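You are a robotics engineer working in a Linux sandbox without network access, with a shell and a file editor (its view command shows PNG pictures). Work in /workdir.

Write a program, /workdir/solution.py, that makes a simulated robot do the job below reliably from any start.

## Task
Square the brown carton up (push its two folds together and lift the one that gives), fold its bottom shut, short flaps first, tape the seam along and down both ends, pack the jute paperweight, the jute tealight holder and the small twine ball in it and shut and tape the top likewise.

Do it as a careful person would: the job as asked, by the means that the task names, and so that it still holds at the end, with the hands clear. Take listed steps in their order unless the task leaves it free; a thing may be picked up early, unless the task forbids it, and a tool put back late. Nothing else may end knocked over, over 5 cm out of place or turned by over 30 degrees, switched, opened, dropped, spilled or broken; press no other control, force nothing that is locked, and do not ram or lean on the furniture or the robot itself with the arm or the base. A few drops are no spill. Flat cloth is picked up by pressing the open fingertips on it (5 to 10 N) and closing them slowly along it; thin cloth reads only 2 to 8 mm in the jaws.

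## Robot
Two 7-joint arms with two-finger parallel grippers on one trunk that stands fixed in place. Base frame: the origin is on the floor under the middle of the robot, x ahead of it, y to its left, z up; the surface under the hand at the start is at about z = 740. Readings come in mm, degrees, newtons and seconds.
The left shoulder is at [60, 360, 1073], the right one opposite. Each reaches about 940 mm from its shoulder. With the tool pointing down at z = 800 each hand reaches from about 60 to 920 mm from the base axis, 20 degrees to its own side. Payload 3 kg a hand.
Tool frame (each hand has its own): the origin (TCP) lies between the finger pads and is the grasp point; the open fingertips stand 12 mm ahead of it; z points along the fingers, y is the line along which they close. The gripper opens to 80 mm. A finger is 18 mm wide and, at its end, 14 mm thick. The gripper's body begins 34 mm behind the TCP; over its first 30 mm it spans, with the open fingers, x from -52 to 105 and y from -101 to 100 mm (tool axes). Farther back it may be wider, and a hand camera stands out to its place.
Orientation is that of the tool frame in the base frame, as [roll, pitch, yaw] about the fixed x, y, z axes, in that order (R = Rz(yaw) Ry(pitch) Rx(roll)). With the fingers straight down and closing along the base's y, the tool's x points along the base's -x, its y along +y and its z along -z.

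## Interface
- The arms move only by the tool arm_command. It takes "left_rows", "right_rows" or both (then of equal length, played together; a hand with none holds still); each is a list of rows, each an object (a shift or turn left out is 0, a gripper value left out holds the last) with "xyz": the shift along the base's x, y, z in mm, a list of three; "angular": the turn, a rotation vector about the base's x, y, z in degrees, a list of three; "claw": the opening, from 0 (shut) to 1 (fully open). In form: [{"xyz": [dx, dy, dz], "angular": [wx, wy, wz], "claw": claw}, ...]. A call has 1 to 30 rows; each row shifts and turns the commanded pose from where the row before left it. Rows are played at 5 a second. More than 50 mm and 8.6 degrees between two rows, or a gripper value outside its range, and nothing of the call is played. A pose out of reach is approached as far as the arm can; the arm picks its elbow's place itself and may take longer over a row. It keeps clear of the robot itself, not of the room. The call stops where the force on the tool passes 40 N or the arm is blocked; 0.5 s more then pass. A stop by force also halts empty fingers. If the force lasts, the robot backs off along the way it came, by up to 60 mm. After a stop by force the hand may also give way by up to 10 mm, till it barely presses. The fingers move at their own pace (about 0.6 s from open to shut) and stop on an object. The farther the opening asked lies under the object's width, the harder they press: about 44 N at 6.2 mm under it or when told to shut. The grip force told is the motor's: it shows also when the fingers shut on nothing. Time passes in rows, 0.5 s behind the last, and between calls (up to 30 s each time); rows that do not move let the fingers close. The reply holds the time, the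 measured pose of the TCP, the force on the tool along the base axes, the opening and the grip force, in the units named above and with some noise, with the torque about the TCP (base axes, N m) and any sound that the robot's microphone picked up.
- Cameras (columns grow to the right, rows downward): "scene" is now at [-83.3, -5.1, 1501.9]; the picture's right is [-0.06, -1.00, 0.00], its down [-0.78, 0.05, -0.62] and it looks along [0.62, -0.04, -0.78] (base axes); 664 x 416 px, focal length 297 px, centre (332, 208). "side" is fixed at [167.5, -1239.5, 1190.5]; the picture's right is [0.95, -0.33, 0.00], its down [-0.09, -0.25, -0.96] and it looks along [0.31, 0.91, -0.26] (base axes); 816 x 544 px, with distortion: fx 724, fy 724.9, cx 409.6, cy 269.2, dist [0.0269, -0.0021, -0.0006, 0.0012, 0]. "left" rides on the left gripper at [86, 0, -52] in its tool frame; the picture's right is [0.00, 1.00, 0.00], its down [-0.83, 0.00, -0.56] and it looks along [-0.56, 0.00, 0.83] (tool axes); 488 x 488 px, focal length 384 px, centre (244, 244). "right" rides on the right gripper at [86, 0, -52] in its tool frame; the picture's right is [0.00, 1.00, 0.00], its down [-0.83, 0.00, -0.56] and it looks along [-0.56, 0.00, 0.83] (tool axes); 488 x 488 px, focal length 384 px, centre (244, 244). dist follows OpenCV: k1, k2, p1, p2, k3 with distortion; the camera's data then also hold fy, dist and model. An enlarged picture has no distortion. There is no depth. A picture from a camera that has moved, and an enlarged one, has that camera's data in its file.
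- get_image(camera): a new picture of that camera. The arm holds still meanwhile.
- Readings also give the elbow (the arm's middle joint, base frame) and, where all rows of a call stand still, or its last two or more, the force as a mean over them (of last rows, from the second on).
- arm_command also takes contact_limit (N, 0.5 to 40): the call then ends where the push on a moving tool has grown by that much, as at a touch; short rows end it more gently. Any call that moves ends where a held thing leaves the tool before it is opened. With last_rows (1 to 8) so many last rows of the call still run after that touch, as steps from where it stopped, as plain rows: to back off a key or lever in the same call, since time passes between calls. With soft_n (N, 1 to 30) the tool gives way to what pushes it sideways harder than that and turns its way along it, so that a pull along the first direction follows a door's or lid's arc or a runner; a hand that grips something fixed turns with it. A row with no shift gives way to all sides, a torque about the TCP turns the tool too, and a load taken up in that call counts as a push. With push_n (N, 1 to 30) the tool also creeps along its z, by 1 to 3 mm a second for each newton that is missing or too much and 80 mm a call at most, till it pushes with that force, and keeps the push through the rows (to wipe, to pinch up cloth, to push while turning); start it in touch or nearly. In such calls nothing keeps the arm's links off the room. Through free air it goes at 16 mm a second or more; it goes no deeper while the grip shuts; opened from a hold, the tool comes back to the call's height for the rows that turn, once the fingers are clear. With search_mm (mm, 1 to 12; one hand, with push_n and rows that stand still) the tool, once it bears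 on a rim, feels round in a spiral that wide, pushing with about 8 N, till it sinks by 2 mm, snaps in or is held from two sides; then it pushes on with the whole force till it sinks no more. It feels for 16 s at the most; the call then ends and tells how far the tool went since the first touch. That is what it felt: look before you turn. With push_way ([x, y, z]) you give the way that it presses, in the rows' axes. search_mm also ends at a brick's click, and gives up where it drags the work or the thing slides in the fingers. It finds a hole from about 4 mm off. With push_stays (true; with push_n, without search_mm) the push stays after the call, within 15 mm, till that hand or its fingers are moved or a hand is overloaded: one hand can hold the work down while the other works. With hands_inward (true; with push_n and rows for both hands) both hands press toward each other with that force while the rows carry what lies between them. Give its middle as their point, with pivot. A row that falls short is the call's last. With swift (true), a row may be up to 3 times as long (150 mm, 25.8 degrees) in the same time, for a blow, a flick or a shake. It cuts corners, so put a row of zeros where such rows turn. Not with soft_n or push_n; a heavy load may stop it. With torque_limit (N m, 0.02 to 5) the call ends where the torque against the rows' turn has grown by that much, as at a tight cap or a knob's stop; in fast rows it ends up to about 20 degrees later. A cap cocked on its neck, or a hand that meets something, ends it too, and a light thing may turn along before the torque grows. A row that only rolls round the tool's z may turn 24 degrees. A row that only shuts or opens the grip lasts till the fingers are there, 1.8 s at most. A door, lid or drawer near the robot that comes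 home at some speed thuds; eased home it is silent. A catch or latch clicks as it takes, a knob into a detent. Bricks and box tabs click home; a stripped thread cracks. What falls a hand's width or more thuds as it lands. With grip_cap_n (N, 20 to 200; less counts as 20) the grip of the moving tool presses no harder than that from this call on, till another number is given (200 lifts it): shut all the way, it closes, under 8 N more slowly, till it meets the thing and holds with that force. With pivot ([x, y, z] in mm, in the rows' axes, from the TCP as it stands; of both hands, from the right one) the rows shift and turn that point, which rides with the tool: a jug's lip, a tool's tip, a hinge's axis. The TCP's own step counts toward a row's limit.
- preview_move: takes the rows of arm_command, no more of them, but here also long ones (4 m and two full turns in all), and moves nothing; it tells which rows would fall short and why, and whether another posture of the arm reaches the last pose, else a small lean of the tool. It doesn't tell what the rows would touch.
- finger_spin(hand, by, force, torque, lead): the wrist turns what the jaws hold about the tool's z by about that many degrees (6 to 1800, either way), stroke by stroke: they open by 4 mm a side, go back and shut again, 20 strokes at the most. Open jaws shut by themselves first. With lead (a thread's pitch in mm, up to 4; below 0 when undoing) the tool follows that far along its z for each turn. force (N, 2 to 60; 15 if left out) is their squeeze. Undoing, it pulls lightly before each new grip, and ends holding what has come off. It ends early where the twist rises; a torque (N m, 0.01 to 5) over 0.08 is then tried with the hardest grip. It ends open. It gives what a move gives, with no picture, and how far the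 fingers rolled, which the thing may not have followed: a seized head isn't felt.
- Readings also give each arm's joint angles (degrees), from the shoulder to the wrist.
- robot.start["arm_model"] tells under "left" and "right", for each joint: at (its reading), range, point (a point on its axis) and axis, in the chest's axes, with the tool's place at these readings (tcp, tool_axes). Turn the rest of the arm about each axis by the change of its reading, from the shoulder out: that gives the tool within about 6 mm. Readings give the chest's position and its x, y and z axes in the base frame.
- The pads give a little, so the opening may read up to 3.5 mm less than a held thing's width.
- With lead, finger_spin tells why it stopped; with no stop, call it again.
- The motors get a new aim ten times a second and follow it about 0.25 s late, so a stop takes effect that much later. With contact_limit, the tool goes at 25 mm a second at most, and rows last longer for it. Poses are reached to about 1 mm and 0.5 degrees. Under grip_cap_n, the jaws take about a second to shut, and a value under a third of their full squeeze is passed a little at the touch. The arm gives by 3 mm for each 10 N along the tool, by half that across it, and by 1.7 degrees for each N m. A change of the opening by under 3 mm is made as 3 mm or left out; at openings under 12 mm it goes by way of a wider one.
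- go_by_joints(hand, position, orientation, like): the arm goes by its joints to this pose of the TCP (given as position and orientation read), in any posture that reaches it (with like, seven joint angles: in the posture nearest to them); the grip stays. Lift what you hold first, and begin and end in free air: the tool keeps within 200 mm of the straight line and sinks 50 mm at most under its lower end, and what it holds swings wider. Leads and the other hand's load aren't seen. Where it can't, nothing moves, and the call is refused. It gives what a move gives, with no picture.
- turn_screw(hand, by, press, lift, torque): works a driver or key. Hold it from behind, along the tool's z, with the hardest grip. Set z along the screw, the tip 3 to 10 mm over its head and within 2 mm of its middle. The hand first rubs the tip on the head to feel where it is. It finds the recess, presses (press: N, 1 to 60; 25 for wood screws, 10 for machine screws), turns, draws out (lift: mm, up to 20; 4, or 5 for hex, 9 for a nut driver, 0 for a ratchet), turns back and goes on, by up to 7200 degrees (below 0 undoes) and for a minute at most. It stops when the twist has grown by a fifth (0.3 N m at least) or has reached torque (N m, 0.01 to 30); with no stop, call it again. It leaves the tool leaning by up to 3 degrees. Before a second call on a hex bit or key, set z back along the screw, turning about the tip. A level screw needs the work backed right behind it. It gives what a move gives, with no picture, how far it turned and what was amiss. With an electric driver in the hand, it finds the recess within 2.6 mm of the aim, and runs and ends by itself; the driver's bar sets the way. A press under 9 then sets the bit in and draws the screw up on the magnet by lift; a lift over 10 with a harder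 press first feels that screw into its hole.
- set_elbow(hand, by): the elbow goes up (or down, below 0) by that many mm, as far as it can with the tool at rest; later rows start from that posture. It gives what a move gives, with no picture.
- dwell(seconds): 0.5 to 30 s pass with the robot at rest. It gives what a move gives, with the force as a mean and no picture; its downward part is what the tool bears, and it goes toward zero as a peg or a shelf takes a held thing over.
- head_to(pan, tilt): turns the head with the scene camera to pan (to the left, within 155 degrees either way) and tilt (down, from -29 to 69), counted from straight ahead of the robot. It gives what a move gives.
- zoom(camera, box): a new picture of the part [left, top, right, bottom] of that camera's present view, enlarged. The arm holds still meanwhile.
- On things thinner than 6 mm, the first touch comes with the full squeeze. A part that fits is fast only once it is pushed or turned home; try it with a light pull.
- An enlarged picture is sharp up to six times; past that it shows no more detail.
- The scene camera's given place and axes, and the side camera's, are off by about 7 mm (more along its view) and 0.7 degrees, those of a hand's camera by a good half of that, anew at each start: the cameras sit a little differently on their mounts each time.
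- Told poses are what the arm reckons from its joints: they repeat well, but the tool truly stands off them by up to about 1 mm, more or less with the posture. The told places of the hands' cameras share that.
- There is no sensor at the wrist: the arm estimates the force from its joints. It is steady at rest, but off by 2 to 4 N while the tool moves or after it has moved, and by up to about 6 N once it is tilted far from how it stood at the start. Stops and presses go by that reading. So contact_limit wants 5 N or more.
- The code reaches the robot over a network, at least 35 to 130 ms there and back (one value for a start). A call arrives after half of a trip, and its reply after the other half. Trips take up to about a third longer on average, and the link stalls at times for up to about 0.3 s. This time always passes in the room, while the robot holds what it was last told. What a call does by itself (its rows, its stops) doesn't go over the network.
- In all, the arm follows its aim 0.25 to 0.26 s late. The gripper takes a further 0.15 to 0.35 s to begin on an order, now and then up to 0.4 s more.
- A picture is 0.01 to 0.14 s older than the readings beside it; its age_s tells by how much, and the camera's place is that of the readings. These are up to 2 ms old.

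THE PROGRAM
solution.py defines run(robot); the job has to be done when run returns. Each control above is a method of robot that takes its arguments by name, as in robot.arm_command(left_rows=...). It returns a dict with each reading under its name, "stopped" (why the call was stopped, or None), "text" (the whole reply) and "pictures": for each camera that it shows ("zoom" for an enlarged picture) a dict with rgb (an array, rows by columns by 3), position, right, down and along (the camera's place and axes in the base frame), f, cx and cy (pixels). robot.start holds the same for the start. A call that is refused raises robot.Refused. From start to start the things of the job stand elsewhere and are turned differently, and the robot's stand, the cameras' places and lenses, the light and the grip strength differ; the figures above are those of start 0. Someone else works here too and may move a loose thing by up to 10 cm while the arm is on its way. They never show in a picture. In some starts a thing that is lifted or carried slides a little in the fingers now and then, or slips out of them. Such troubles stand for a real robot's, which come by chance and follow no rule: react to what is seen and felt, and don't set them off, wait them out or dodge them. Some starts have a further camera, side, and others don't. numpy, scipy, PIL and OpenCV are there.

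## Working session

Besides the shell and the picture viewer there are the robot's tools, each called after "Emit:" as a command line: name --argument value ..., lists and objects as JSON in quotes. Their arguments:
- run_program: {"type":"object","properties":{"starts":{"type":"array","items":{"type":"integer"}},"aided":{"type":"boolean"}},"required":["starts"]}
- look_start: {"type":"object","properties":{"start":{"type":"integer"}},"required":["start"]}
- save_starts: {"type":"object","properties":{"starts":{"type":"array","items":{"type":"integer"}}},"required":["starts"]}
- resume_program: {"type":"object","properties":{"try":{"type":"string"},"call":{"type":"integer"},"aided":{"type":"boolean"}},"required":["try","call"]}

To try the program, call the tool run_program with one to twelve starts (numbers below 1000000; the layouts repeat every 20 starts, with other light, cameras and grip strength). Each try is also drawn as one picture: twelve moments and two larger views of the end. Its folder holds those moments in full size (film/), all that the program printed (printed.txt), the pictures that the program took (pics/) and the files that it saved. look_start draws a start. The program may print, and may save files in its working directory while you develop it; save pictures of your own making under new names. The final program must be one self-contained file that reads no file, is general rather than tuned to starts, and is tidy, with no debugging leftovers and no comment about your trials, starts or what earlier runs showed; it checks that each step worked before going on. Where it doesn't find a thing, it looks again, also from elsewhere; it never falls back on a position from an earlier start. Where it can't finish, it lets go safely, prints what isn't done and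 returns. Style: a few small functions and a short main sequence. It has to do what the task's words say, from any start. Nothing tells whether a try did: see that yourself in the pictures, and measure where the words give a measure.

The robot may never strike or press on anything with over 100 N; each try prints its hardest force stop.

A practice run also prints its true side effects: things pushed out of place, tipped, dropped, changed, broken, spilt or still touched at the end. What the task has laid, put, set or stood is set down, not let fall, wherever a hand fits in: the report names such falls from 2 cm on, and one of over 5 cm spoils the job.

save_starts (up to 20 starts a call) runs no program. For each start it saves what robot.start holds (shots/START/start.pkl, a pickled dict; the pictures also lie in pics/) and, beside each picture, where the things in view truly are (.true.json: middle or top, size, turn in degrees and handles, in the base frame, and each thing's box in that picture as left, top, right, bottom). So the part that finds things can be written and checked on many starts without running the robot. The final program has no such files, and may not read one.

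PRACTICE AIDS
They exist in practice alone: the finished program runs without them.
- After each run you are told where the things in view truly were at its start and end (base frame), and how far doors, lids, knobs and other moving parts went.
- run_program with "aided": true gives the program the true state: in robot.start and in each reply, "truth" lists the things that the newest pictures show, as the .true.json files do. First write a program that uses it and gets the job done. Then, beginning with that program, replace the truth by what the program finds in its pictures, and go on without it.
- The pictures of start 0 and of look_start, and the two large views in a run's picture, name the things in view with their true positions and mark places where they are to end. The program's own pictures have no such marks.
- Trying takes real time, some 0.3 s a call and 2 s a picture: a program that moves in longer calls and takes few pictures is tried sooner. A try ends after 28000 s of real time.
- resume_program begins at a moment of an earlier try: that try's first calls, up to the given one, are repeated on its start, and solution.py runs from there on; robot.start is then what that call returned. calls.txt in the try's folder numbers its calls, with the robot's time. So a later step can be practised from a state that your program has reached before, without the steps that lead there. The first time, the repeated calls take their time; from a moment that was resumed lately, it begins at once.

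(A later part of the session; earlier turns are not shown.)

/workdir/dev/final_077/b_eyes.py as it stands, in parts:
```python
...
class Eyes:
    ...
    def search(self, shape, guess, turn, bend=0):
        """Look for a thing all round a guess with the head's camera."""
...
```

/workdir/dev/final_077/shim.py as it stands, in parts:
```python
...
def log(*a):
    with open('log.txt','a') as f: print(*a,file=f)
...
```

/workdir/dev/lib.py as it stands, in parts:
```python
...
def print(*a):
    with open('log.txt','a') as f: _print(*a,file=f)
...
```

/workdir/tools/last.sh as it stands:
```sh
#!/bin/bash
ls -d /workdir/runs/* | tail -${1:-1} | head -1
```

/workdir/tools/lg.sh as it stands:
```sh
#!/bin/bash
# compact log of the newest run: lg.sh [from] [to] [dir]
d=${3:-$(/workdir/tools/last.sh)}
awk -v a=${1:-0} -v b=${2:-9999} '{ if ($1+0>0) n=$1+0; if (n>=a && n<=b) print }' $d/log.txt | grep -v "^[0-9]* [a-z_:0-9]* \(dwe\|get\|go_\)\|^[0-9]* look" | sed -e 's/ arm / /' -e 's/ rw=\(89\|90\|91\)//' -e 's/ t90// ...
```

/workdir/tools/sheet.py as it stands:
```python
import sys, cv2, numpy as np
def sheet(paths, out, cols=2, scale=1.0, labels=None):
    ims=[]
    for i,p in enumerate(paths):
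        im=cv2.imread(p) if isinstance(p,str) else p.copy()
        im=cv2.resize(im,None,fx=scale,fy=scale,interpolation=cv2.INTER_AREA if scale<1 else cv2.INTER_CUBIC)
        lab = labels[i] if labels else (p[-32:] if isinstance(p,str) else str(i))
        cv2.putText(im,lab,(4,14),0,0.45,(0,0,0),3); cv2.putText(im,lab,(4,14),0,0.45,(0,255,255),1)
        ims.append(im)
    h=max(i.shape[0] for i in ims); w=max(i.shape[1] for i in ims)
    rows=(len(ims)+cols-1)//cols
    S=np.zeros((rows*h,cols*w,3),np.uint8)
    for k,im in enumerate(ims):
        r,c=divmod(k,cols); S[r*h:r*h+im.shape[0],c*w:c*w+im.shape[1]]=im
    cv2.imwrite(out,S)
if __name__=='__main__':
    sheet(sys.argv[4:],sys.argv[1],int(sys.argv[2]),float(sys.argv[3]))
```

```bash
cd /workdir && tools/lg.sh 272 407 runs/078_start62 | sed 's/|.*C\[/| C[/' | cut -c1-130 | grep -v "let_go" | head -120; ls runs/078_start62/pics | grep png | tail -22 | tr '\n' ' '
```

```text
272 press:876 R[389 -463 998] F[-1 0 -5] w22.1 | C[296 -156 876] y-90 HEARD rip
273 press:876 R[389 -462 998] F[0 -4 -4] w22.1 | C[297 -156 876] y-90
   pressed 7.9 g 25.1 T [-36  19  21]
274 roll:871 R[388 -461 958] F[0 -4 -5] w22.1 | C[297 -156 876] y-90 HEARD rip
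275 roll:871 R[387 -398 1037] F[0 0 -7] w22.1 | C[296 -156 876] y-90
276 roll:871 R[387 -365 1053] F[-2 -1 -4] w22.1 | C[296 -156 876] y-90 HEARD snap
277 roll:871 R[388 -414 1053] F[-1 1 0] w0.0 | C[296 -156 876] y-90 STOP stopped in row 5 (right hand): the held thing left the to
279 put_gun_back:912 R[388 -414 1079] F[0 1 -1] w0.0 | C[297 -156 876] y-90
281 put_gun_back:912 R[350 -600 1080] F[0 2 -1] w0.0 
283 tape:955 L[261 -96 1082] F[0 2 -3] w80.0 
284 tape:956 L[261 -96 1085] F[2 0 -4] w80.0 
286 tape:956 L[350 600 1080] F[-2 0 0] w80.0 
TROUBLE the was stopped (stopped in row 5 (right hand): the held thing left the tool; the commanded pose is now the measured one)
   fit folded carton 0.66 [ 383. -155.  930.  -89.   80.] err [-1.3  2.   2.7  0.5 10.5]
   fit tape gun 0.30 [ 409. -289.  770.   77.    0.] err [ 51.   65.9   0.  -10.9   0. ]
   fit tape gun 0.27 [ 376. -289.  770.   92.    0.] err [18.1 66.2  0.   3.6  0. ]
   fit tape gun 0.54 [ 392. -256.  770.   87.    0.] err [34.5 99.4  0.  -0.5  0. ]
   fit tape gun 0.29 [ 422. -338.  770.   66.    0.] err [ 64.6  17.2   0.  -21.7   0. ]
   fit tape gun 0.26 [ 450. -345.  770.   47.    0.] err [ 92.7  10.2   0.  -41.1   0. ]
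   fit tape gun 0.46 [ 426. -178.  770.   89.    0.] err [ 68.7 176.7   0.    1.5   0. ]
   fit tape gun 0.18 [ 388. -331.  770.  264.    0.] err [30.6 23.9  0.  -3.8  0. ]
   fit tape gun 0.18 [ 620. -218.  770.   98.    0.] err [262.5 137.4   0.   10.3   0. ]
   fit tape gun 0.53 [ 406. -114.  770.   89.    0.] err [ 48.2 241.    0.    0.9   0. ]
   fit tape gun 0.45 [ 392. -170.  772.   89.    0.] err 
317 find:411 R[399 -83 1094] F[0 0 -1] w79.8 
319 find:411 R[350 -600 1080] F[-1 0 -1] w79.8 
320 search:397 hea 
   fit tape gun 0.66 [ 516. -258.  770.   92.    0.] err [159.   96.8   0.    4.    0. ]
   fit tape gun 0.25 [ 626. -178.  771.   86.    0.] err [269.  177.3   0.8  -2.    0. ]
325 find:411 R[505 -226 1094] F[0 1 -2] w79.8 
327 find:411 R[350 -600 1080] F[-1 1 0] w79.8 
328 search:397 hea 
   fit tape gun 0.65 [ 516. -259.  770.   92.    0.] err [158.7  95.6   0.    3.6   0. ]
   fit tape gun 0.25 [ 626. -178.  775.   87.    0.] err [268.7 177.2   5.   -1.2   0. ]
333 find:411 R[506 -227 1094] F[-3 0 -1] w79.8 
335 find:411 R[350 -600 1080] F[0 -1 -1] w79.8 
336 search:397 hea 
   fit tape gun 0.65 [ 516. -257.  770.   92.    0.] err [158.8  97.5   0.    4.    0. ]
   fit tape gun 0.25 [ 625. -177.  776.   86.    0.] err [267.8 178.2   5.   -2.    0. ]
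341 find:411 R[504 -227 1093] F[0 -1 0] w79.8 
343 find:411 R[350 -600 1080] F[-1 0 -2] w79.8 
344 search:397 hea 
   fit tape gun 0.65 [ 516. -258.  770.   92.    0.] err [158.6  97.3   0.    3.5   0. ]
TROUBLE the tape gun could not be made out
   fit folded carton 0.66 [ 383. -155.  930.  -89.   81.] err [-1.1  2.2  2.8  0.6  0.4]
   fit tape gun 0.29 [ 410. -273.  770.   79.    0.] err [52.5 82.2  0.  -9.3  0. ]
   fit tape gun 0.26 [ 381. -272.  770.   96.    0.] err [23.8 83.2  0.   8.4  0. ]
   fit tape gun 0.54 [ 374. -422.  770.   84.    0.] err [ 16.3 -67.2   0.   -4.2   0. ]
   fit tape gun 0.25 [ 418. -354.  770.   61.    0.] err [ 60.4   1.4   0.  -26.5   0. ]
   fit tape gun 0.21 [ 443. -296.  770.   53.    0.] err [ 86.   59.1   0.  -35.1   0. ]
   fit tape gun 0.35 [ 395. -360.  770.   81.    0.] err [37.6 -5.2  0.  -6.9  0. ]
   fit tape gun 0.27 [ 410. -379.  770.   63.    0.] err [ 52.3 -24.5   0.  -24.9   0. ]
   fit tape gun 0.18 [ 441. -316.  770.   51.    0.] err [ 83.2  39.2   0.  -37.4   0. ]
   fit tape gun 0.38 [ 385. -431.  770.   76.    0.] err [ 27.3 -76.1   0.  -12.2   0. ]
   fit tape gun 0.21 [ 379. -303.  770.  -94.    0.] err 
   fit tape gun 0.20 [ 366. -421.  770. -133.    0.] err 
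   fit tape gun 0.57 [ 394. -145.  770.  -88.    0.] err 
   fit tape gun 0.17 [ 381. -333.  770.  -95.    0.] err 
   fit tape gun 0.20 [ 624. -280.  770.  -87.    0.] err 
   fit tape gun 0.54 [ 398. -173.  770.  -88.    0.] err 
   fit tape gun 0.12 [578. -89. 770. -73.   0.] err [220.7 266.4   0.   19.1   0. ]
   fit tape gun 0.21 [ 433. -326.  770.  -90.    0.] err [75.9 28.8  0.   2.5  0. ]
   fit tape gun 0.44 [ 392. -169.  770.  -88.    0.] err [ 34.4 185.5   0.    4.1   0. ]
   fit tape gun 0.24 [ 623. -227.  770.   84.    0.] err 
   fit tape gun 0.22 [ 655. -176.  770.  -78.    0.] err 
   fit tape gun 0.61 [ 394. -219.  770.   88.    0.] err 
   fit tape gun 0.24 [ 420. -362.  770.   65.    0.] err [ 62.1  -7.4   0.  -22.8   0. ]
   fit tape gun 0.26 [ 448. -368.  770.   49.    0.] err [ 90.9 -12.7   0.  -38.6   0. ]
   fit tape gun 0.48 [ 425. -109.  770.   89.    0.] err [ 67.1 245.5   0.    1.5   0. ]
   fit tape gun 0.10 [ 554. -285.  770.   17.    0.] err 
   fit tape gun 0.14 [ 625. -219.  770.  108.    0.] err 
   fit tape gun 0.53 [ 408. -159.  770.   89.    0.] err 
   fit tape gun 0.46 [ 390. -143.  769.   89.    0.] err 
394 grasp_gun:795 R[393 -82 941] F[0 -5 20] w76.8 | C[300 -154 876] y-88
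395 grasp_gun:796 R[394 -81 941] F[0 1 3] w77.0 | C[301 -154 876] y-88 STOP stopped in row 1 (right hand): the force on the tool c
TROUBLE the hand met the gun
GAVE UP 5
352_right.png 356_right.png 359_right.png 362_right.png 367_scene.png 370_right.png 375_scene.png 378_right.png 383_scene.png 386_right.png 391_scene.png 406_left.png 412_right.png 415_right.png 419_right.png 422_right.png 425_right.png 428_right.png 431_right.png 434_right.png 437_right.png 441_right.png 
```

```bash
cd /workdir && tools/lg.sh 485 500 runs/078_start65 | sed 's/|.*C\[/| C[/' | cut -c1-150; grep "^49[5-9] " runs/078_start65/joints.txt;  tools/lg.sh 485 499 runs/073_start45 | head -0; grep -a "turn_to" runs/078_start65/log.txt | sed 's/|.*C\[/| C[/' | cut -c1-130 | head -14; echo; grep -a "pack:" runs/078_start61/log.txt | tail -16 | sed 's/|.*twi/| twi/' | cut -c1-120
```

```text
485 set_creases:752 L[588 -144 928] F[0 1 0] w75.9 | C[676 -178 792] y-89
486 set_creases:753 L[590 -144 863] F[0 1 13] w75.2 | C[676 -178 792] y-89
488 set_creases:755 L[588 -143 989] F[0 0 -2] w75.9 | C[676 -178 792] y-89
   slant left 12 30
   fit folded carton 0.68 [ 590. -184.  841.  -89.   50.] err [ 1.1 -1.4 -2.3  0.3 -0. ]
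== step 14 at call 491
   slant left 12 30
   fit folded carton 0.68 [ 590. -184.  841.  -89.   50.] err [ 1.2 -1.4 -2.1  0.2 -0.1]
495 turn_to:926 L[502 -184 1135] F[0 1 0] w79.8 
497 turn_to:926 L[351 600 1080] F[1 0 -1] w79.8 | C[676 -178 792] y-89
498 turn_to:928 R[725 -430 1081] F[2 1 2] w16.3 | C[676 -178 792] y-89
499 turn_to:929 L[448 -172 1058] F[-1 0 -1] w79.8 R[732 -181 1058] F[0 1 0] w16.3 
TROUBLE the left hand fell short
495 [47.3, 30.7, 3.9, 65.3, 1.4, 86.6, 50.7] [-13.2, -34.1, -24.1, 147.4, -14.5, 64.8, -27.2]
496 [-13.1, -34.1, -24.2, 147.5, -14.5, 64.7, -27.2] [-13.2, -34.0, -24.1, 147.4, -14.5, 64.8, -27.2]
497 [-13.0, -33.6, -24.0, 147.1, -14.6, 65.1, -27.0] [-13.2, -34.1, -24.1, 147.4, -14.5, 64.8, -27.2]
498 [-13.0, -33.6, -24.0, 147.1, -14.6, 65.1, -27.1] [7.5, 22.1, -16.3, 87.8, 6.5, 71.2, -101.1]
499 [21.8, 21.3, 39.0, 98.2, -24.5, 62.4, 70.6] [13.4, 35.6, 1.4, 67.2, 1.5, 87.1, -167.0]
210 turn_to:926 arm L[479 -167 1210] F[0 0 -1] w79.6 | C[501 -168 872] y-89 t89
211 turn_to:926 go_ L[350 600 1080] F[1 0 0] w79.6 | C[501 -168 872] y-89 t89
212 turn_to:926 arm L[350 600 1080] F[1 0 0] w79.6 | C[501 -168 872] y-89 t89
213 turn_to:928 arm R[727 -411 1080] F[0 0 1] w16.3 | C[501 -168 872] y-89 t89
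214 turn_to:929 arm L[447 -162 1058] F[0 0 0] w79.6 R[731 -161 1058] F[1 1 0] w16.3 | C[501 -168 872] y-89 t89
215 turn_to:930 arm L[468 -161 905] F[-1 0 -1] w79.6 R[711 -161 905] F[2 1 1] w79.8 | C[501 -168 872] y-89 t89
216 turn_to:931 dwe L[468 -161 906] F[-1 0 -1] w79.6 R[711 -161 905] F[1 1 1] w79.8 | C[501 -168 872] y-89 t89
217 turn_to:932 arm L[567 -73 905] F[-2 0 -2] w79.6 R[646 -255 905] F[3 -2 1] w79.8 | C[522 -106 876] y-157 t90
218 turn_to:934 arm L[550 -34 975] F[0 0 -2] w79.6 R[664 -293 975] F[2 0 1] w79.8 | C[522 -106 876] y-157 t90
219 turn_to:935 arm L[550 -34 1080] F[0 -1 -2] w79.6 | C[522 -106 876] y-157 t90
220 turn_to:935 go_ L[350 600 1080] F[2 -1 -1] w79.6 | C[522 -106 876] y-157 t90
221 turn_to:935 arm L[350 600 1080] F[2 -2 0] w79.6 | C[522 -106 876] y-157 t90
222 turn_to:936 arm R[664 -293 1081] F[2 1 0] w79.8 | C[522 -106 876] y-157 t90
223 turn_to:936 go_ R[350 -600 1080] F[1 0 2] w79.8 | C[522 -106 876] y-157 t90

367 pack:1019 arm L[407 -194 784] F[0 1 0] w53.7 | rw=88 pap[409 -90 764] tea[409 -194 776] C[473 -175 792] y-91 t90
368 pack:1019 arm L[407 -194 782] F[-1 0 1] w53.7 | rw=88 pap[409 -91 764] tea[409 -194 774] C[474 -175 792] y-91 t90
369 pack:1019 arm L[407 -193 780] F[-1 0 1] w53.7 | rw=88 pap[409 -91 764] tea[409 -194 772] C[474 -175 792] y-91 t90
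370 pack:1019 arm L[407 -193 778] F[-2 0 0] w53.7 | rw=88 pap[409 -91 764] tea[409 -194 770] C[474 -175 792] y-91 t90
371 pack:1019 arm L[407 -193 775] F[-2 0 0] w53.7 | rw=88 pap[409 -91 764] tea[409 -193 768] C[474 -175 792] y-91 t90
372 pack:1019 arm L[407 -194 775] F[-2 0 3] w53.7 | rw=88 pap[409 -91 764] tea[409 -194 767] C[474 -175 792] y-91 t90
373 pack:1026 arm L[407 -194 773] F[-2 0 1] w61.9 | rw=88 pap[409 -91 764] tea[409 -192 766] C[474 -175 792] y-91 t90
374 pack:1027 arm L[407 -173 1009] F[-1 2 -1] w61.9 | rw=88 pap[409 -91 764] tea[409 -192 766] C[474 -175 792] y-91 t90
389 pack:1011 arm L[485 355 907] F[0 1 1] w79.7 | rw=88 pap[409 -96 764] tea[413 -255 767] C[473 -187 792] y-90 t90
390 pack:1012 arm L[486 354 777] F[-1 0 0] w79.7 | rw=88 pap[409 -96 764] tea[413 -255 767] C[473 -187 792] y-90 t90
391 pack:1013 arm L[486 354 777] F[-1 0 0] w46.6 | rw=88 pap[409 -96 764] tea[413 -255 767] C[473 -187 792] y-90 t90
392 pack:1016 arm L[409 -189 988] F[-1 0 2] w45.2 | rw=88 pap[409 -96 764] tea[413 -255 767] C[473 -187 792] y-90 t90
393 pack:1017 dwe L[409 -189 988] F[-1 0 1] w45.2 R[350 -599 1080] F[1 2 -1] w80.1 | rw=88 pap[409 -96 764] tea[413 -255
394 pack:1018 arm L[408 -193 798] F[-5 10 30] w45.1 | twi[406 -193 791] C[474 -189 792] y-91 t90
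395 pack:1026 arm L[408 -194 798] F[0 0 3] w62.1 | twi[406 -194 765] C[474 -189 792] y-91 t90
396 pack:1027 arm L[407 -191 1007] F[0 0 2] w62.1 | twi[406 -194 765] C[474 -189 792] y-91 t90
```

```bash
cd /workdir && p=runs/078_start62/pics; ls $p | grep png | tail -24 | head -2; python3 tools/sheet.py view/a.png 3 0.9 $p/352_right.png $p/356_right.png $p/359_right.png $p/367_scene.png runs/078_start62/film/$(ls runs/078_start62/film | tail -1) $p/370_right.png; ls runs/078_start62/film; grep -a -A12 "^38[6-9] " runs/078_start61/log.txt | grep -a "fit\|pressed" | head; grep "^214 " runs/078_start65/joints.txt
```

```text
277_right.png
346_left.png
00_0s.png
01_26s.png
02_63s.png
03_97s.png
04_137s.png
05_191s.png
06_243s.png
07_333s.png
08_468s.png
09_570s.png
10_602s.png
11_689s.png
   fit small twine ball 0.51 [485. 355. 744. -14.   0.] err [ 0.9  1.1 -5.   0.   0. ]
   pressed 0.0 g 18.8 T [-89 -46 -14]
214 [20.1, 19.5, 39.8, 100.8, -24.0, 61.2, 70.5] [14.4, 36.8, 2.2, 65.4, 1.2, 87.6, -165.6]
```

View /workdir/view/a.png

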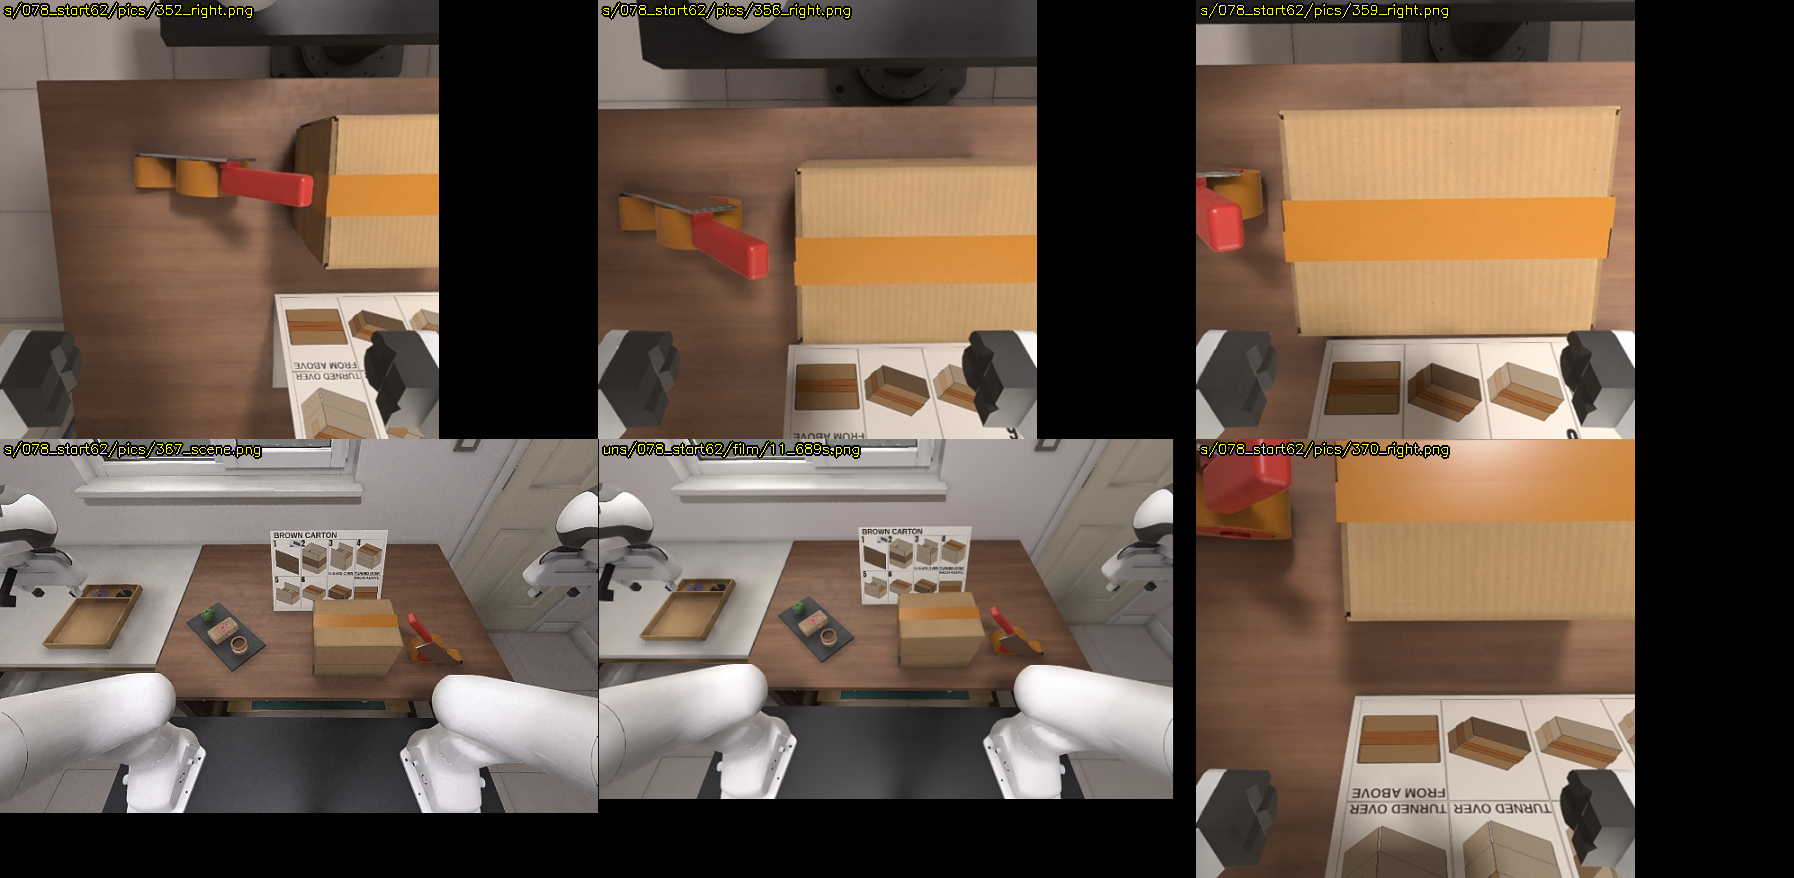

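```bash
cd /workdir && python3 - <<'E'
import re,glob,numpy as np
for d in sorted(glob.glob('runs/07[48]_start*')):
    rows={};s=None;last=None
    for l in open(d+'/log.txt',errors='ignore'):
        m=re.match(r'== step (\d+)',l)
        if m:
            s=int(m[1]); rows[s]=last
        c=re.search(r'C\[ *(\d+) +(-?\d+) +792\] y(-?\d+)',l)
        if c:
            y=np.radians(int(c[3])); cy=int(c[2])-87*np.cos(y)
            g=lambda n:(lambda m: round(cy-int(m[1])) if m else None)(re.search(n+r'\[ *\d+ +(-?\d+)',l))
            last=(round(cy),g('pap'),g('tea'),g('twi'))
    if 13 in rows: print(d[5:],*[str(rows[k]).replace('None','-').replace(' ','') for k in (8,9,10,11,12,13)])
E
grep -a "push_aside" runs/078_start61/log.txt | tail -6 | cut -c1-140;  grep -a "push_aside" runs/078_start60/log.txt | tail -6 | cut -c1-140
```

```text
074_start28 (-146,-,-,-) (-146,-14,-,-) (-148,-83,-,-) (-153,-83,17,-) (-164,-90,72,-) (-164,-90,82,4)
074_start29 (-203,-,-,-) (-203,-13,-,-) (-206,-83,-,-) (-211,-83,18,-) (-224,-90,71,-) (-225,-91,80,3)
074_start30 (-145,-,-,-) (-145,-14,-,-) (-148,-84,-,-) (-153,-84,19,-) (-165,-90,71,-) (-165,-90,78,5)
074_start31 (-169,-,-,-) (-168,-16,-,-) (-169,-83,-,-) (-172,-81,18,-) (-187,-92,67,-) (-190,-92,70,5)
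074_start33 (-197,-,-,-) (-197,-14,-,-) (-199,-83,-,-) (-206,-83,19,-) (-218,-92,74,-) (-218,-91,82,4)
074_start35 (-174,-,-,-) (-174,-14,-,-) (-176,-82,-,-) (-183,-82,19,-) (-189,-85,81,-) (-189,-85,83,3)
074_start36 (-169,-,-,-) (-171,-19,-,-) (-170,-86,-,-) (-176,-86,16,-) (-188,-92,67,-) (-188,-92,76,3)
074_start37 (-197,-,-,-) (-197,-13,-,-) (-197,-79,-,-) (-203,-80,19,-) (-214,-91,75,-) (-217,-91,81,3)
074_start44 (-200,-,-,-) (-200,-14,-,-) (-200,-80,-,-) (-206,-81,18,-) (-218,-90,69,-) (-218,-90,78,4)
074_start46 (-267,-,-,-) (-267,-15,-,-) (-270,-84,-,-) (-276,-83,17,-) (-287,-90,70,-) (-287,-90,79,4)
074_start54 (-169,-,-,-) (-169,-14,-,-) (-172,-83,-,-) (-178,-83,19,-) (-189,-89,74,-) (-190,-90,82,6)
074_start58 (-219,-,-,-) (-219,-15,-,-) (-221,-84,-,-) (-228,-85,16,-) (-237,-91,74,-) (-237,-91,84,4)
078_start60 (-167,-,-,-) (-167,-16,-,-) (-167,-82,-,-) (-173,-83,18,-) (-181,-89,77,-) (-182,-89,83,5)
078_start61 (-167,-,-,-) (-166,-14,-,-) (-169,-84,-,-) (-173,-82,19,-) (-187,-91,68,-) (-187,-89,78,7)
078_start63 (-168,-,-,-) (-166,-16,-,-) (-168,-84,-,-) (-172,-84,17,-) (-186,-92,68,-) (-186,-92,82,0)
078_start65 (-161,-,-,-) (-161,-15,-,-) (-162,-81,-,-) (-168,-82,17,-) (-177,-90,73,-) (-177,-90,84,4)
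078_start66 (-266,-,-,-) (-266,-16,-,-) (-267,-83,-,-) (-270,-84,18,-) (-282,-90,72,-) (-282,-90,82,2)
078_start67 (-167,-,-,-) (-167,-13,-,-) (-170,-83,-,-) (-178,-83,18,-) (-189,-90,72,-) (-189,-90,81,7)
078_start68 (-146,-,-,-) (-146,-15,-,-) (-149,-84,-,-) (-153,-83,18,-) (-161,-89,75,-) (-165,-89,80,3)
078_start70 (-148,-,-,-) (-148,-15,-,-) (-148,-81,-,-) (-155,-81,19,-) (-167,-91,71,-) (-167,-91,81,2)
078_start72 (-168,-,-,-) (-168,-15,-,-) (-169,-82,-,-) (-175,-83,19,-) (-180,-84,82,-) (-181,-85,84,4)
078_start73 (-198,-,-,-) (-196,-14,-,-) (-198,-82,-,-) (-203,-81,19,-) (-213,-90,77,-) (-214,-90,83,5)
078_start79 (-170,-,-,-) (-169,-15,-,-) (-169,-83,-,-) (-175,-83,18,-) (-187,-91,68,-) (-187,-91,77,3)
351 push_aside:1040 arm L[407 -170 1007] F[0 0 0] w60.0 | rw=88 pap[408 -85 764] C[473 -169 792] y-90 t90
375 push_aside:1034 arm L[407 -174 818] F[-1 1 0] w0.0 | rw=88 pap[409 -91 764] tea[409 -192 766] C[474 -175 792] y-91 t90
376 push_aside:1035 arm L[407 -175 778] F[0 4 6] w0.0 | rw=88 pap[409 -92 764] tea[410 -219 768] C[474 -176 792] y-90 t90
377 push_aside:1037 arm L[408 -176 781] F[1 2 7] w78.9 | rw=88 pap[409 -96 764] tea[412 -257 767] C[473 -187 792] y-90 t90
378 push_aside:1039 arm L[408 -175 780] F[0 3 6] w59.7 | rw=88 pap[409 -96 764] tea[412 -251 773] C[473 -187 792] y-90 t90
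379 push_aside:1040 arm L[407 -173 1008] F[0 1 -1] w59.8 | rw=88 pap[409 -96 764] tea[413 -255 767] C[473 -187 792] y-90 t90
370 push_aside:1040 arm L[405 -171 1008] F[3 0 2] w59.7 | rw=88 pap[407 -85 764] C[472 -169 792] y-91 t90
395 push_aside:1034 arm L[406 -173 818] F[1 1 2] w0.0 | rw=88 pap[408 -90 764] tea[408 -191 766] C[473 -175 792] y-91 t90
396 push_aside:1035 arm L[407 -175 779] F[2 4 9] w0.0 | rw=88 pap[408 -94 764] tea[411 -217 768] C[474 -177 792] y-90 t90
397 push_aside:1037 arm L[407 -175 779] F[2 1 3] w79.6 | rw=88 pap[409 -92 764] tea[411 -258 767] C[473 -183 792] y-91 t90
398 push_aside:1039 arm L[407 -175 779] F[1 -1 1] w59.7 | rw=88 pap[409 -92 764] tea[411 -258 767] C[473 -183 792] y-91 t90
399 push_aside:1040 arm L[407 -172 1009] F[2 2 0] w59.7 | rw=88 pap[409 -92 764] tea[411 -258 767] C[473 -183 792] y-91 t90
```

```bash
cd /workdir && ls final tools && wc -l final/*.py && cat final/a_core.py
```

```text
final:
a_core.py
b.sh
b_eyes.py
b_fit.py
c_steps.py
d_job.py
mk.sh
shim.py
z_aided.py
z_exp.py
z_main.py
z_res.py

tools:
caps.py
col.py
drop.py
dry.py
ed.py
edge.py
edge2.py
geo.py
last.sh
lay.py
lay2.py
layouts.json
lg.sh
map1.py
map2.py
map3.py
map4.py
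map5.py
map6.py
map7.py
off.py
ortho.py
refit.py
res.sh
room.py
sheet.py
sum.sh
vt.py
  220 final/a_core.py
  185 final/b_eyes.py
  125 final/b_fit.py
  510 final/c_steps.py
   39 final/d_job.py
   75 final/shim.py
    5 final/z_aided.py
   21 final/z_exp.py
   10 final/z_main.py
    5 final/z_res.py
 1195 total
"""Square a flat carton up, shut and tape its bottom, pack three things, shut and tape its top.

Poses are 4 x 4 matrices in mm. A carton's frame has x along its seam (to the robot's right),
y across it (away from the robot) and z up. The gun's has its origin where the handle is gripped,
x along the handle to the roller and z up when it lies on the table.
"""
from contextlib import suppress
from functools import partial

import cv2
import numpy as np
from scipy.optimize import least_squares
from scipy.spatial.transform import Rotation

X, Y, Z = np.eye(3)
LEFT, RIGHT = HANDS = ("left", "right")
SIDE = {LEFT: -1, RIGHT: 1}

TABLE = 740.0
LONG, SHORT, WALL, FLAP = 240.0, 170.0, 101.0, 85.0
END, FLANK = 123.5, 88.5                    # from the carton's middle to its outer faces
RIM_BOTTOM, RIM_TOP = 927.0, 843.5          # height of the long flaps' creases, on end and upright
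GUN_HEIGHT = TABLE + 30.5                   # of the gun's middle when it lies on the table
ROLLER = np.array([182.0, -33.0, 0.0])      # in the gun's frame
TIP = 12.0                                  # of the fingers, ahead of the TCP
SHOULDER = {LEFT: np.array([60.0, 360, 1073]), RIGHT: np.array([60.0, -360, 1073])}
WRIST, REACH = -207 * Z, 765.0              # in the tool's frame, and how far from the shoulder it may go


class Trouble(Exception):
    """A step did not go as it should."""


def require(condition, complaint):
    if not condition:
        raise Trouble(complaint)


# ---------------------------------------------------------------- geometry

def vec(*values):
    return np.array(values, float)


def unit(vector):
    return vector / np.linalg.norm(vector)


def lean(start, towards, degrees):
    """The direction `start`, turned by some degrees towards another at right angles to it."""
    return start * np.cos(np.radians(degrees)) + towards * np.sin(np.radians(degrees))


def rigid(point=(0, 0, 0), rotation=np.eye(3)):
    pose = np.eye(4)
    pose[:3, :3], pose[:3, 3] = rotation, point
    return pose


def shift(x=0, y=0, z=0):
    return rigid((x, y, z))


def spin(axis, degrees):
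    return rigid(rotation=Rotation.from_rotvec(axis * degrees, degrees=True).as_matrix())


def place(x, y, z, yaw):
    return shift(x, y, z) @ spin(Z, yaw)


def carried(pose, points):
    return points @ pose[:3, :3].T + pose[:3, 3]


def yaw_of(pose):
    return np.degrees(np.arctan2(pose[1, 0], pose[0, 0]))


def tool(point, along, camera):
    """A hand with its TCP at `point`, its fingers `along` and its camera towards `camera`."""
    camera = unit(camera - along * (camera @ along))
    return rigid(point, np.column_stack([camera, np.cross(along, camera), along]))


def step_between(start, end):
    """The shift and the rotation vector (degrees) from one pose to another."""
    turn = Rotation.from_matrix(end[:3, :3] @ start[:3, :3].T)
    return end[:3, 3] - start[:3, 3], turn.as_rotvec(degrees=True)


def blend(start, end, share):
    move, turn = step_between(start, end)
    return rigid(start[:3, 3] + move * share, spin(turn, share)[:3, :3] @ start[:3, :3])


def both(frame, pose_of, *values, **named):
    """One pose for each hand, from a function of the hand's side."""
    return {hand: frame @ pose_of(SIDE[hand], *values, **named) for hand in HANDS}


# ---------------------------------------------------------------- the arms

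PARKED = {hand: tool(vec(350, -600 * SIDE[hand], 1080), -Z, -X) for hand in HANDS}
PARKED_JOINTS = [-13, -33, -25, 148, -15, 63, -27]


class Arms:
    """The robot, moved by absolute poses."""

    def __init__(self, robot):
        self.robot, self.readings, self.aim, self.heard = robot, dict(robot.start), {}, ""
        self.settle()

    def call(self, control, **arguments):
        try:
            reply = getattr(self.robot, control)(**arguments)
        except self.robot.Refused as refusal:
            raise Trouble(f"a move was refused ({refusal})") from None
        self.readings.update(reply)
        self.heard += reply["text"].partition("heard:")[2].partition("\n")[0]
        return reply

    def pose(self, hand):
        turn = Rotation.from_euler("xyz", self.readings[hand + "_orientation"], degrees=True)
        return rigid(self.readings[hand + "_position"], turn.as_matrix())

    def force(self, hand):
        return vec(*self.readings[hand + "_force"])

    def width(self, hand):
        return self.readings[hand + "_gripper_width"]

    def holds(self, hand):
        return self.width(hand) > 15 and self.readings[hand + "_gripper_force"] > 8

    def wait(self, seconds=0.5):
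        self.call("dwell", seconds=seconds)

    def settle(self, *hands):
        """Take the measured poses as the aims; only right for hands that touch nothing."""
        self.wait()
        self.aim.update({hand: self.pose(hand) for hand in hands or HANDS})

    def grip(self, opening, *hands, force=200):
        rows = {hand + "_rows": [{"claw": opening / 80}] for hand in hands}
        require(any(not self.call("arm_command", **rows, grip_cap_n=force)["stopped"] for _ in range(2)),
                "the jaws were stopped")

    def move(self, *stages, step=40, turn=7, jaws=None, exact=True, **options):
        """Go in straight lines through stages, each {hand: pose}, by `step` mm a row at most.

        Low over the table a hand sinks so slowly that it cannot strike hard.
        """
        aims, rows = dict(self.aim), []
        for stage in stages:
            steps = {hand: step_between(aims[hand], pose) for hand, pose in stage.items()}
            count = int(np.ceil(max(max(np.linalg.norm(move) / step, np.linalg.norm(by) / turn, 0.1,
                                        -move[2] / 14 * (stage[hand][2, 3] < 1030))
                                    for hand, (move, by) in steps.items())))
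            rows += [{hand: {"xyz": (move / count).tolist(), "angular": (by / count).tolist()}
                      for hand, (move, by) in steps.items()}] * count
            aims.update(stage)
        hands = [hand for hand in HANDS if any(hand in stage for stage in stages)]
        claw = {} if jaws is None else {"claw": jaws / 80}
        for first in range(0, len(rows), 30):
            played = {hand + "_rows": [{**row.get(hand, {}), **claw} for row in rows[first:first + 30]]
                      for hand in hands}
            stopped = self.call("arm_command", **played, **options)["stopped"]
            if stopped:
                break
        if stopped or "push_n" in options:
            aims.update({hand: self.pose(hand) for hand in hands})
        self.aim = aims
        require(not stopped or "contact_limit" in options, f"the arm was stopped ({stopped})")
        for hand in hands:
            move, by = map(np.linalg.norm, step_between(self.aim[hand], self.pose(hand)))
            require(move < 15 and by < 8 or not exact, f"the {hand} hand fell short")
        return stopped

    def go(self, hand, *poses, **options):
        return self.move(*({hand: pose} for pose in poses), **options)

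    def rise(self, height, *hands, **options):
        self.move({hand: shift(z=height) @ self.aim[hand] for hand in hands}, **options)

    def press(self, hand, way, give, point=(0, 0, 0), reach=32):
        """Push along `way` till a point that rides with the tool lags by `give` mm or lags no further.

        The arm's lag tells small forces better than the force reading does. Returns how far the aim went.
        """
        start, depth, lags = self.aim[hand], 0.0, [0, 0]
        while True:
            lags.append(way @ ((self.aim[hand] - self.pose(hand)) @ vec(*point, 1))[:3])
            if lags[-1] > give - 0.5 or give / 2 < lags[-1] < lags[-3] + 0.4:
                return depth
            depth += give - lags[-1]
            require(depth < reach, f"the {hand} hand met nothing to press on")
            self.go(hand, *[rigid(way * depth) @ start] * 3, step=3)

    def swing(self, hand, pose, joints):
        """Go to a pose in free air, in the posture nearest to `joints`; where refused, come nearer first."""
        angles = Rotation.from_matrix(pose[:3, :3]).as_euler("xyz", degrees=True)
        for turned in (0, 0, 0.5, 0.5):
            with suppress(Trouble):
                self.call("go_by_joints", hand=hand, position=pose[:3, 3].tolist(),
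                          orientation=angles.tolist(), like=joints)
                self.aim[hand] = self.pose(hand)
                break
            nearer = np.maximum(blend(self.aim[hand], pose, 0.5)[:3, 3], (450, -np.inf, 1080))
            self.go(hand, rigid(nearer, blend(self.aim[hand], pose, turned)[:3, :3]), exact=False)
        self.go(hand, pose)

    def park(self, *hands):
        """Go straight up over everything on the table, then aside."""
        hands = [hand for hand in hands if np.linalg.norm(self.aim[hand] - PARKED[hand]) > 10]
        for hand in hands:
            self.rise(max(0, 1080 - self.aim[hand][2, 3]), hand, exact=False)
        for hand in hands:
            self.swing(hand, PARKED[hand], PARKED_JOINTS)
```

```bash
cd /workdir && cat final/b_fit.py
```

```text
# ---------------------------------------------------------------- outlines in pictures

def hue(*weights):
    """What makes a thing stand out from its ground, as weights on log red, green and blue."""
    return lambda logs: logs @ np.float32(weights)


RED, GREEN, BROWN, GREY = hue(3, -3, 0), hue(-2, 3, -1), hue(4, 0, -4), hue(-4, 0, 4)
WOOD, LIT_WOOD, JUTE = hue(8, -12, 4), hue(9.3, -12, 4), hue(8, -6, -2)


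def card(logs):
    """Yellower than the table, but not as orange as the roll of tape."""
    return hue(-4, 12, -8)(logs) - 2 * np.maximum(0, BROWN(logs) - 4.5)


def prism(corners, bottom, top):
    return np.array([(x, y, z) for z in (bottom, top) for x, y in corners], float)


def block(length, width, bottom, top, x=0, y=0):
    return prism([(x + a * length / 2, y + b * width / 2) for a in (-1, 1) for b in (-1, 1)], bottom, top)


def drum(radius, bottom, top, x=0, y=0):
    return prism([(x, y) + radius * lean(X, Y, angle)[:2] for angle in range(0, 360, 20)], bottom, top)


class Shape:
    """Convex parts whose corners lie at `fixed` plus an arm that turns from `start` to `towards`."""

    def __init__(self, name, tint, *fixed, start=0, towards=0, good_fit=0.33):
        self.name, self.tint, self.good_fit = name, tint, good_fit
        self.fixed, self.start, self.towards = np.vstack(fixed), start, towards
        self.parts = np.split(np.arange(len(self.fixed)), np.cumsum([len(part) for part in fixed])[:-1])

    def corners(self, states):
        """The corners in the base frame for each state (x, y, z, yaw, angle of the arms)."""
        local = self.fixed + lean(self.start, self.towards, states[:, 4, None, None])
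        return local @ Rotation.from_euler("z", states[:, 3:4], degrees=True).inv().as_matrix() + states[:, None, :3]


class View:
    """A picture, with its camera put right by `offset` along the camera's own axes."""

    def __init__(self, picture, offset=(0, 0, 0)):
        self.axes = vec(picture["right"], picture["down"], picture["along"])
        self.eye = picture["position"] + vec(*offset) @ self.axes
        self.focal, self.centre = picture["f"], vec(picture["cx"], picture["cy"]) - 0.5
        self.rgb = np.float32(picture["rgb"])

    def project(self, points):
        local = (points - self.eye) @ self.axes.T
        return local[..., :2] / np.maximum(local[..., 2:], 1) * self.focal + self.centre

    def tinted(self, tint, blur):
        return cv2.GaussianBlur(tint(np.log(self.rgb + 6)), (0, 0), blur)

    @staticmethod
    def sample(image, pixels):
        return cv2.remap(image, np.float32(pixels), None, cv2.INTER_LINEAR, borderValue=np.nan)

    def contrast(self, shape, states, reach):
        """For each state, how well its outline parts the shape's tint from the ground, from -1 to 1."""
        pixels = self.project(shape.corners(states))
        hulls = [part[cv2.convexHull(np.float32(pixels[0, part]), returnPoints=False)[:, 0]] for part in shape.parts]
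        starts, ends = np.concatenate(hulls), np.concatenate([np.roll(hull, -1) for hull in hulls])
        lengths = np.linalg.norm(pixels[0, ends] - pixels[0, starts], axis=1)
        spots = np.interp(np.arange(0.5, 160) / 160 * lengths.sum(), np.r_[0, lengths.cumsum()], range(len(starts) + 1))
        edge = spots.astype(int)
        runs = pixels[:, ends[edge]] - pixels[:, starts[edge]]
        points = pixels[:, starts[edge]] + runs * (spots - edge)[:, None]
        inward = runs[..., ::-1] * (-reach, reach) / (np.linalg.norm(runs, axis=2, keepdims=True) + 1e-6)
        image = self.tinted(shape.tint, reach / 2)
        steps = self.sample(image, points + inward) - self.sample(image, points - inward)
        outer = [all(cv2.pointPolygonTest(np.float32(pixels[0, hull]), point, True) < 1 for hull in hulls)
                 for point in points[0]]
        return np.nan_to_num(np.tanh(steps[:, outer])).mean(axis=1)

    def fit(self, shape, guess, spread):
        """The state within `spread` of the guess whose outline fits best, and how well it does."""
        random, guess, spread = np.random.default_rng(0), vec(*guess), vec(*spread)
        size = np.ptp(shape.fixed, axis=0)[:2].max()
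        reach = min(spread[0] / 5, size / 6, 20) * self.focal / np.linalg.norm(guess[:3] - self.eye)
        states = guess + random.uniform(-1, 1, (15000, 5)) * spread * np.repeat([0, 0.25, 1], [1, 2999, 12000])[:, None]
        for turn in range(20):
            scores = self.contrast(shape, states, max(2.0, reach * 0.75 ** turn))
            best = states[np.argsort(-scores)[:40]]
            base, plus, minus = best[random.integers(40, size=(3, 600))]
            states = np.vstack([best, np.clip(base + 0.8 * (plus - minus), guess - spread, guess + spread)])
        return best[0], scores.max()


def lying_tube(name):
    """The carton on a long wall, flat or opened; its arms are the short walls."""
    walls = np.repeat([0, SHORT + 1], 4)[:, None]
    return Shape(name, card, block(LONG + 1, WALL + 2 * FLAP, 0, 7), start=walls * X, towards=walls * Z)


def open_tube(rim):
    """The standing carton with its upper flaps up; its arms are the short walls."""
    walls = np.tile([-FLANK, FLANK], 4)[:, None]
    return Shape("open carton", card, block(2 * END, 0, TABLE - rim, FLAP - 1), start=walls * X, towards=walls * Y)


def folded_box(rim):
    """The standing carton with its upper short flaps folded in; its arms are the long flaps."""
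    sides = np.repeat([0, 0, 0, -1, 0, 1], 4)[:, None]
    return Shape("folded carton", card, block(2 * END, 2 * FLANK, TABLE - rim, 1),
                 *(block(LONG, 3, 0, 0, y=87 * side) for side in (-1, 1)),
                 start=FLAP * abs(sides) * Z, towards=-FLAP * sides * Y)


FLAT, LYING = lying_tube("flat carton"), lying_tube("opened carton")
HANDLE = block(128, 22, -14, 14, -50)
GUN = Shape("tape gun", RED, HANDLE, drum(37, 27, 27, 76.7, 27), good_fit=0.45)
OVERTURNED = Shape("tape gun", RED, HANDLE, drum(10, 20, 20, 24, -54) * (3.2, 1, 1), good_fit=0.45)
ON_EDGE = Shape("tape gun", hue(6, 0, -6), block(128, 36, -16, 4, -50),
                np.vstack([drum(53, -24, 24, 76.7, 28)[:, [0, 2, 1]], block(10, 48, 0, 1, 170)]), good_fit=0.45)
BOARD = Shape("board", GREY, block(150, 300, 0, 9))
PAPERWEIGHT = Shape("jute paperweight", JUTE, block(99, 53, 3, 30), good_fit=0.48)
HOLDER = Shape("jute tealight holder", JUTE, drum(27, 2, 39), good_fit=0.5)
BALL = Shape("small twine ball", GREEN, np.vstack([drum(27, 15, 27), drum(17, 3, 39)]))
```

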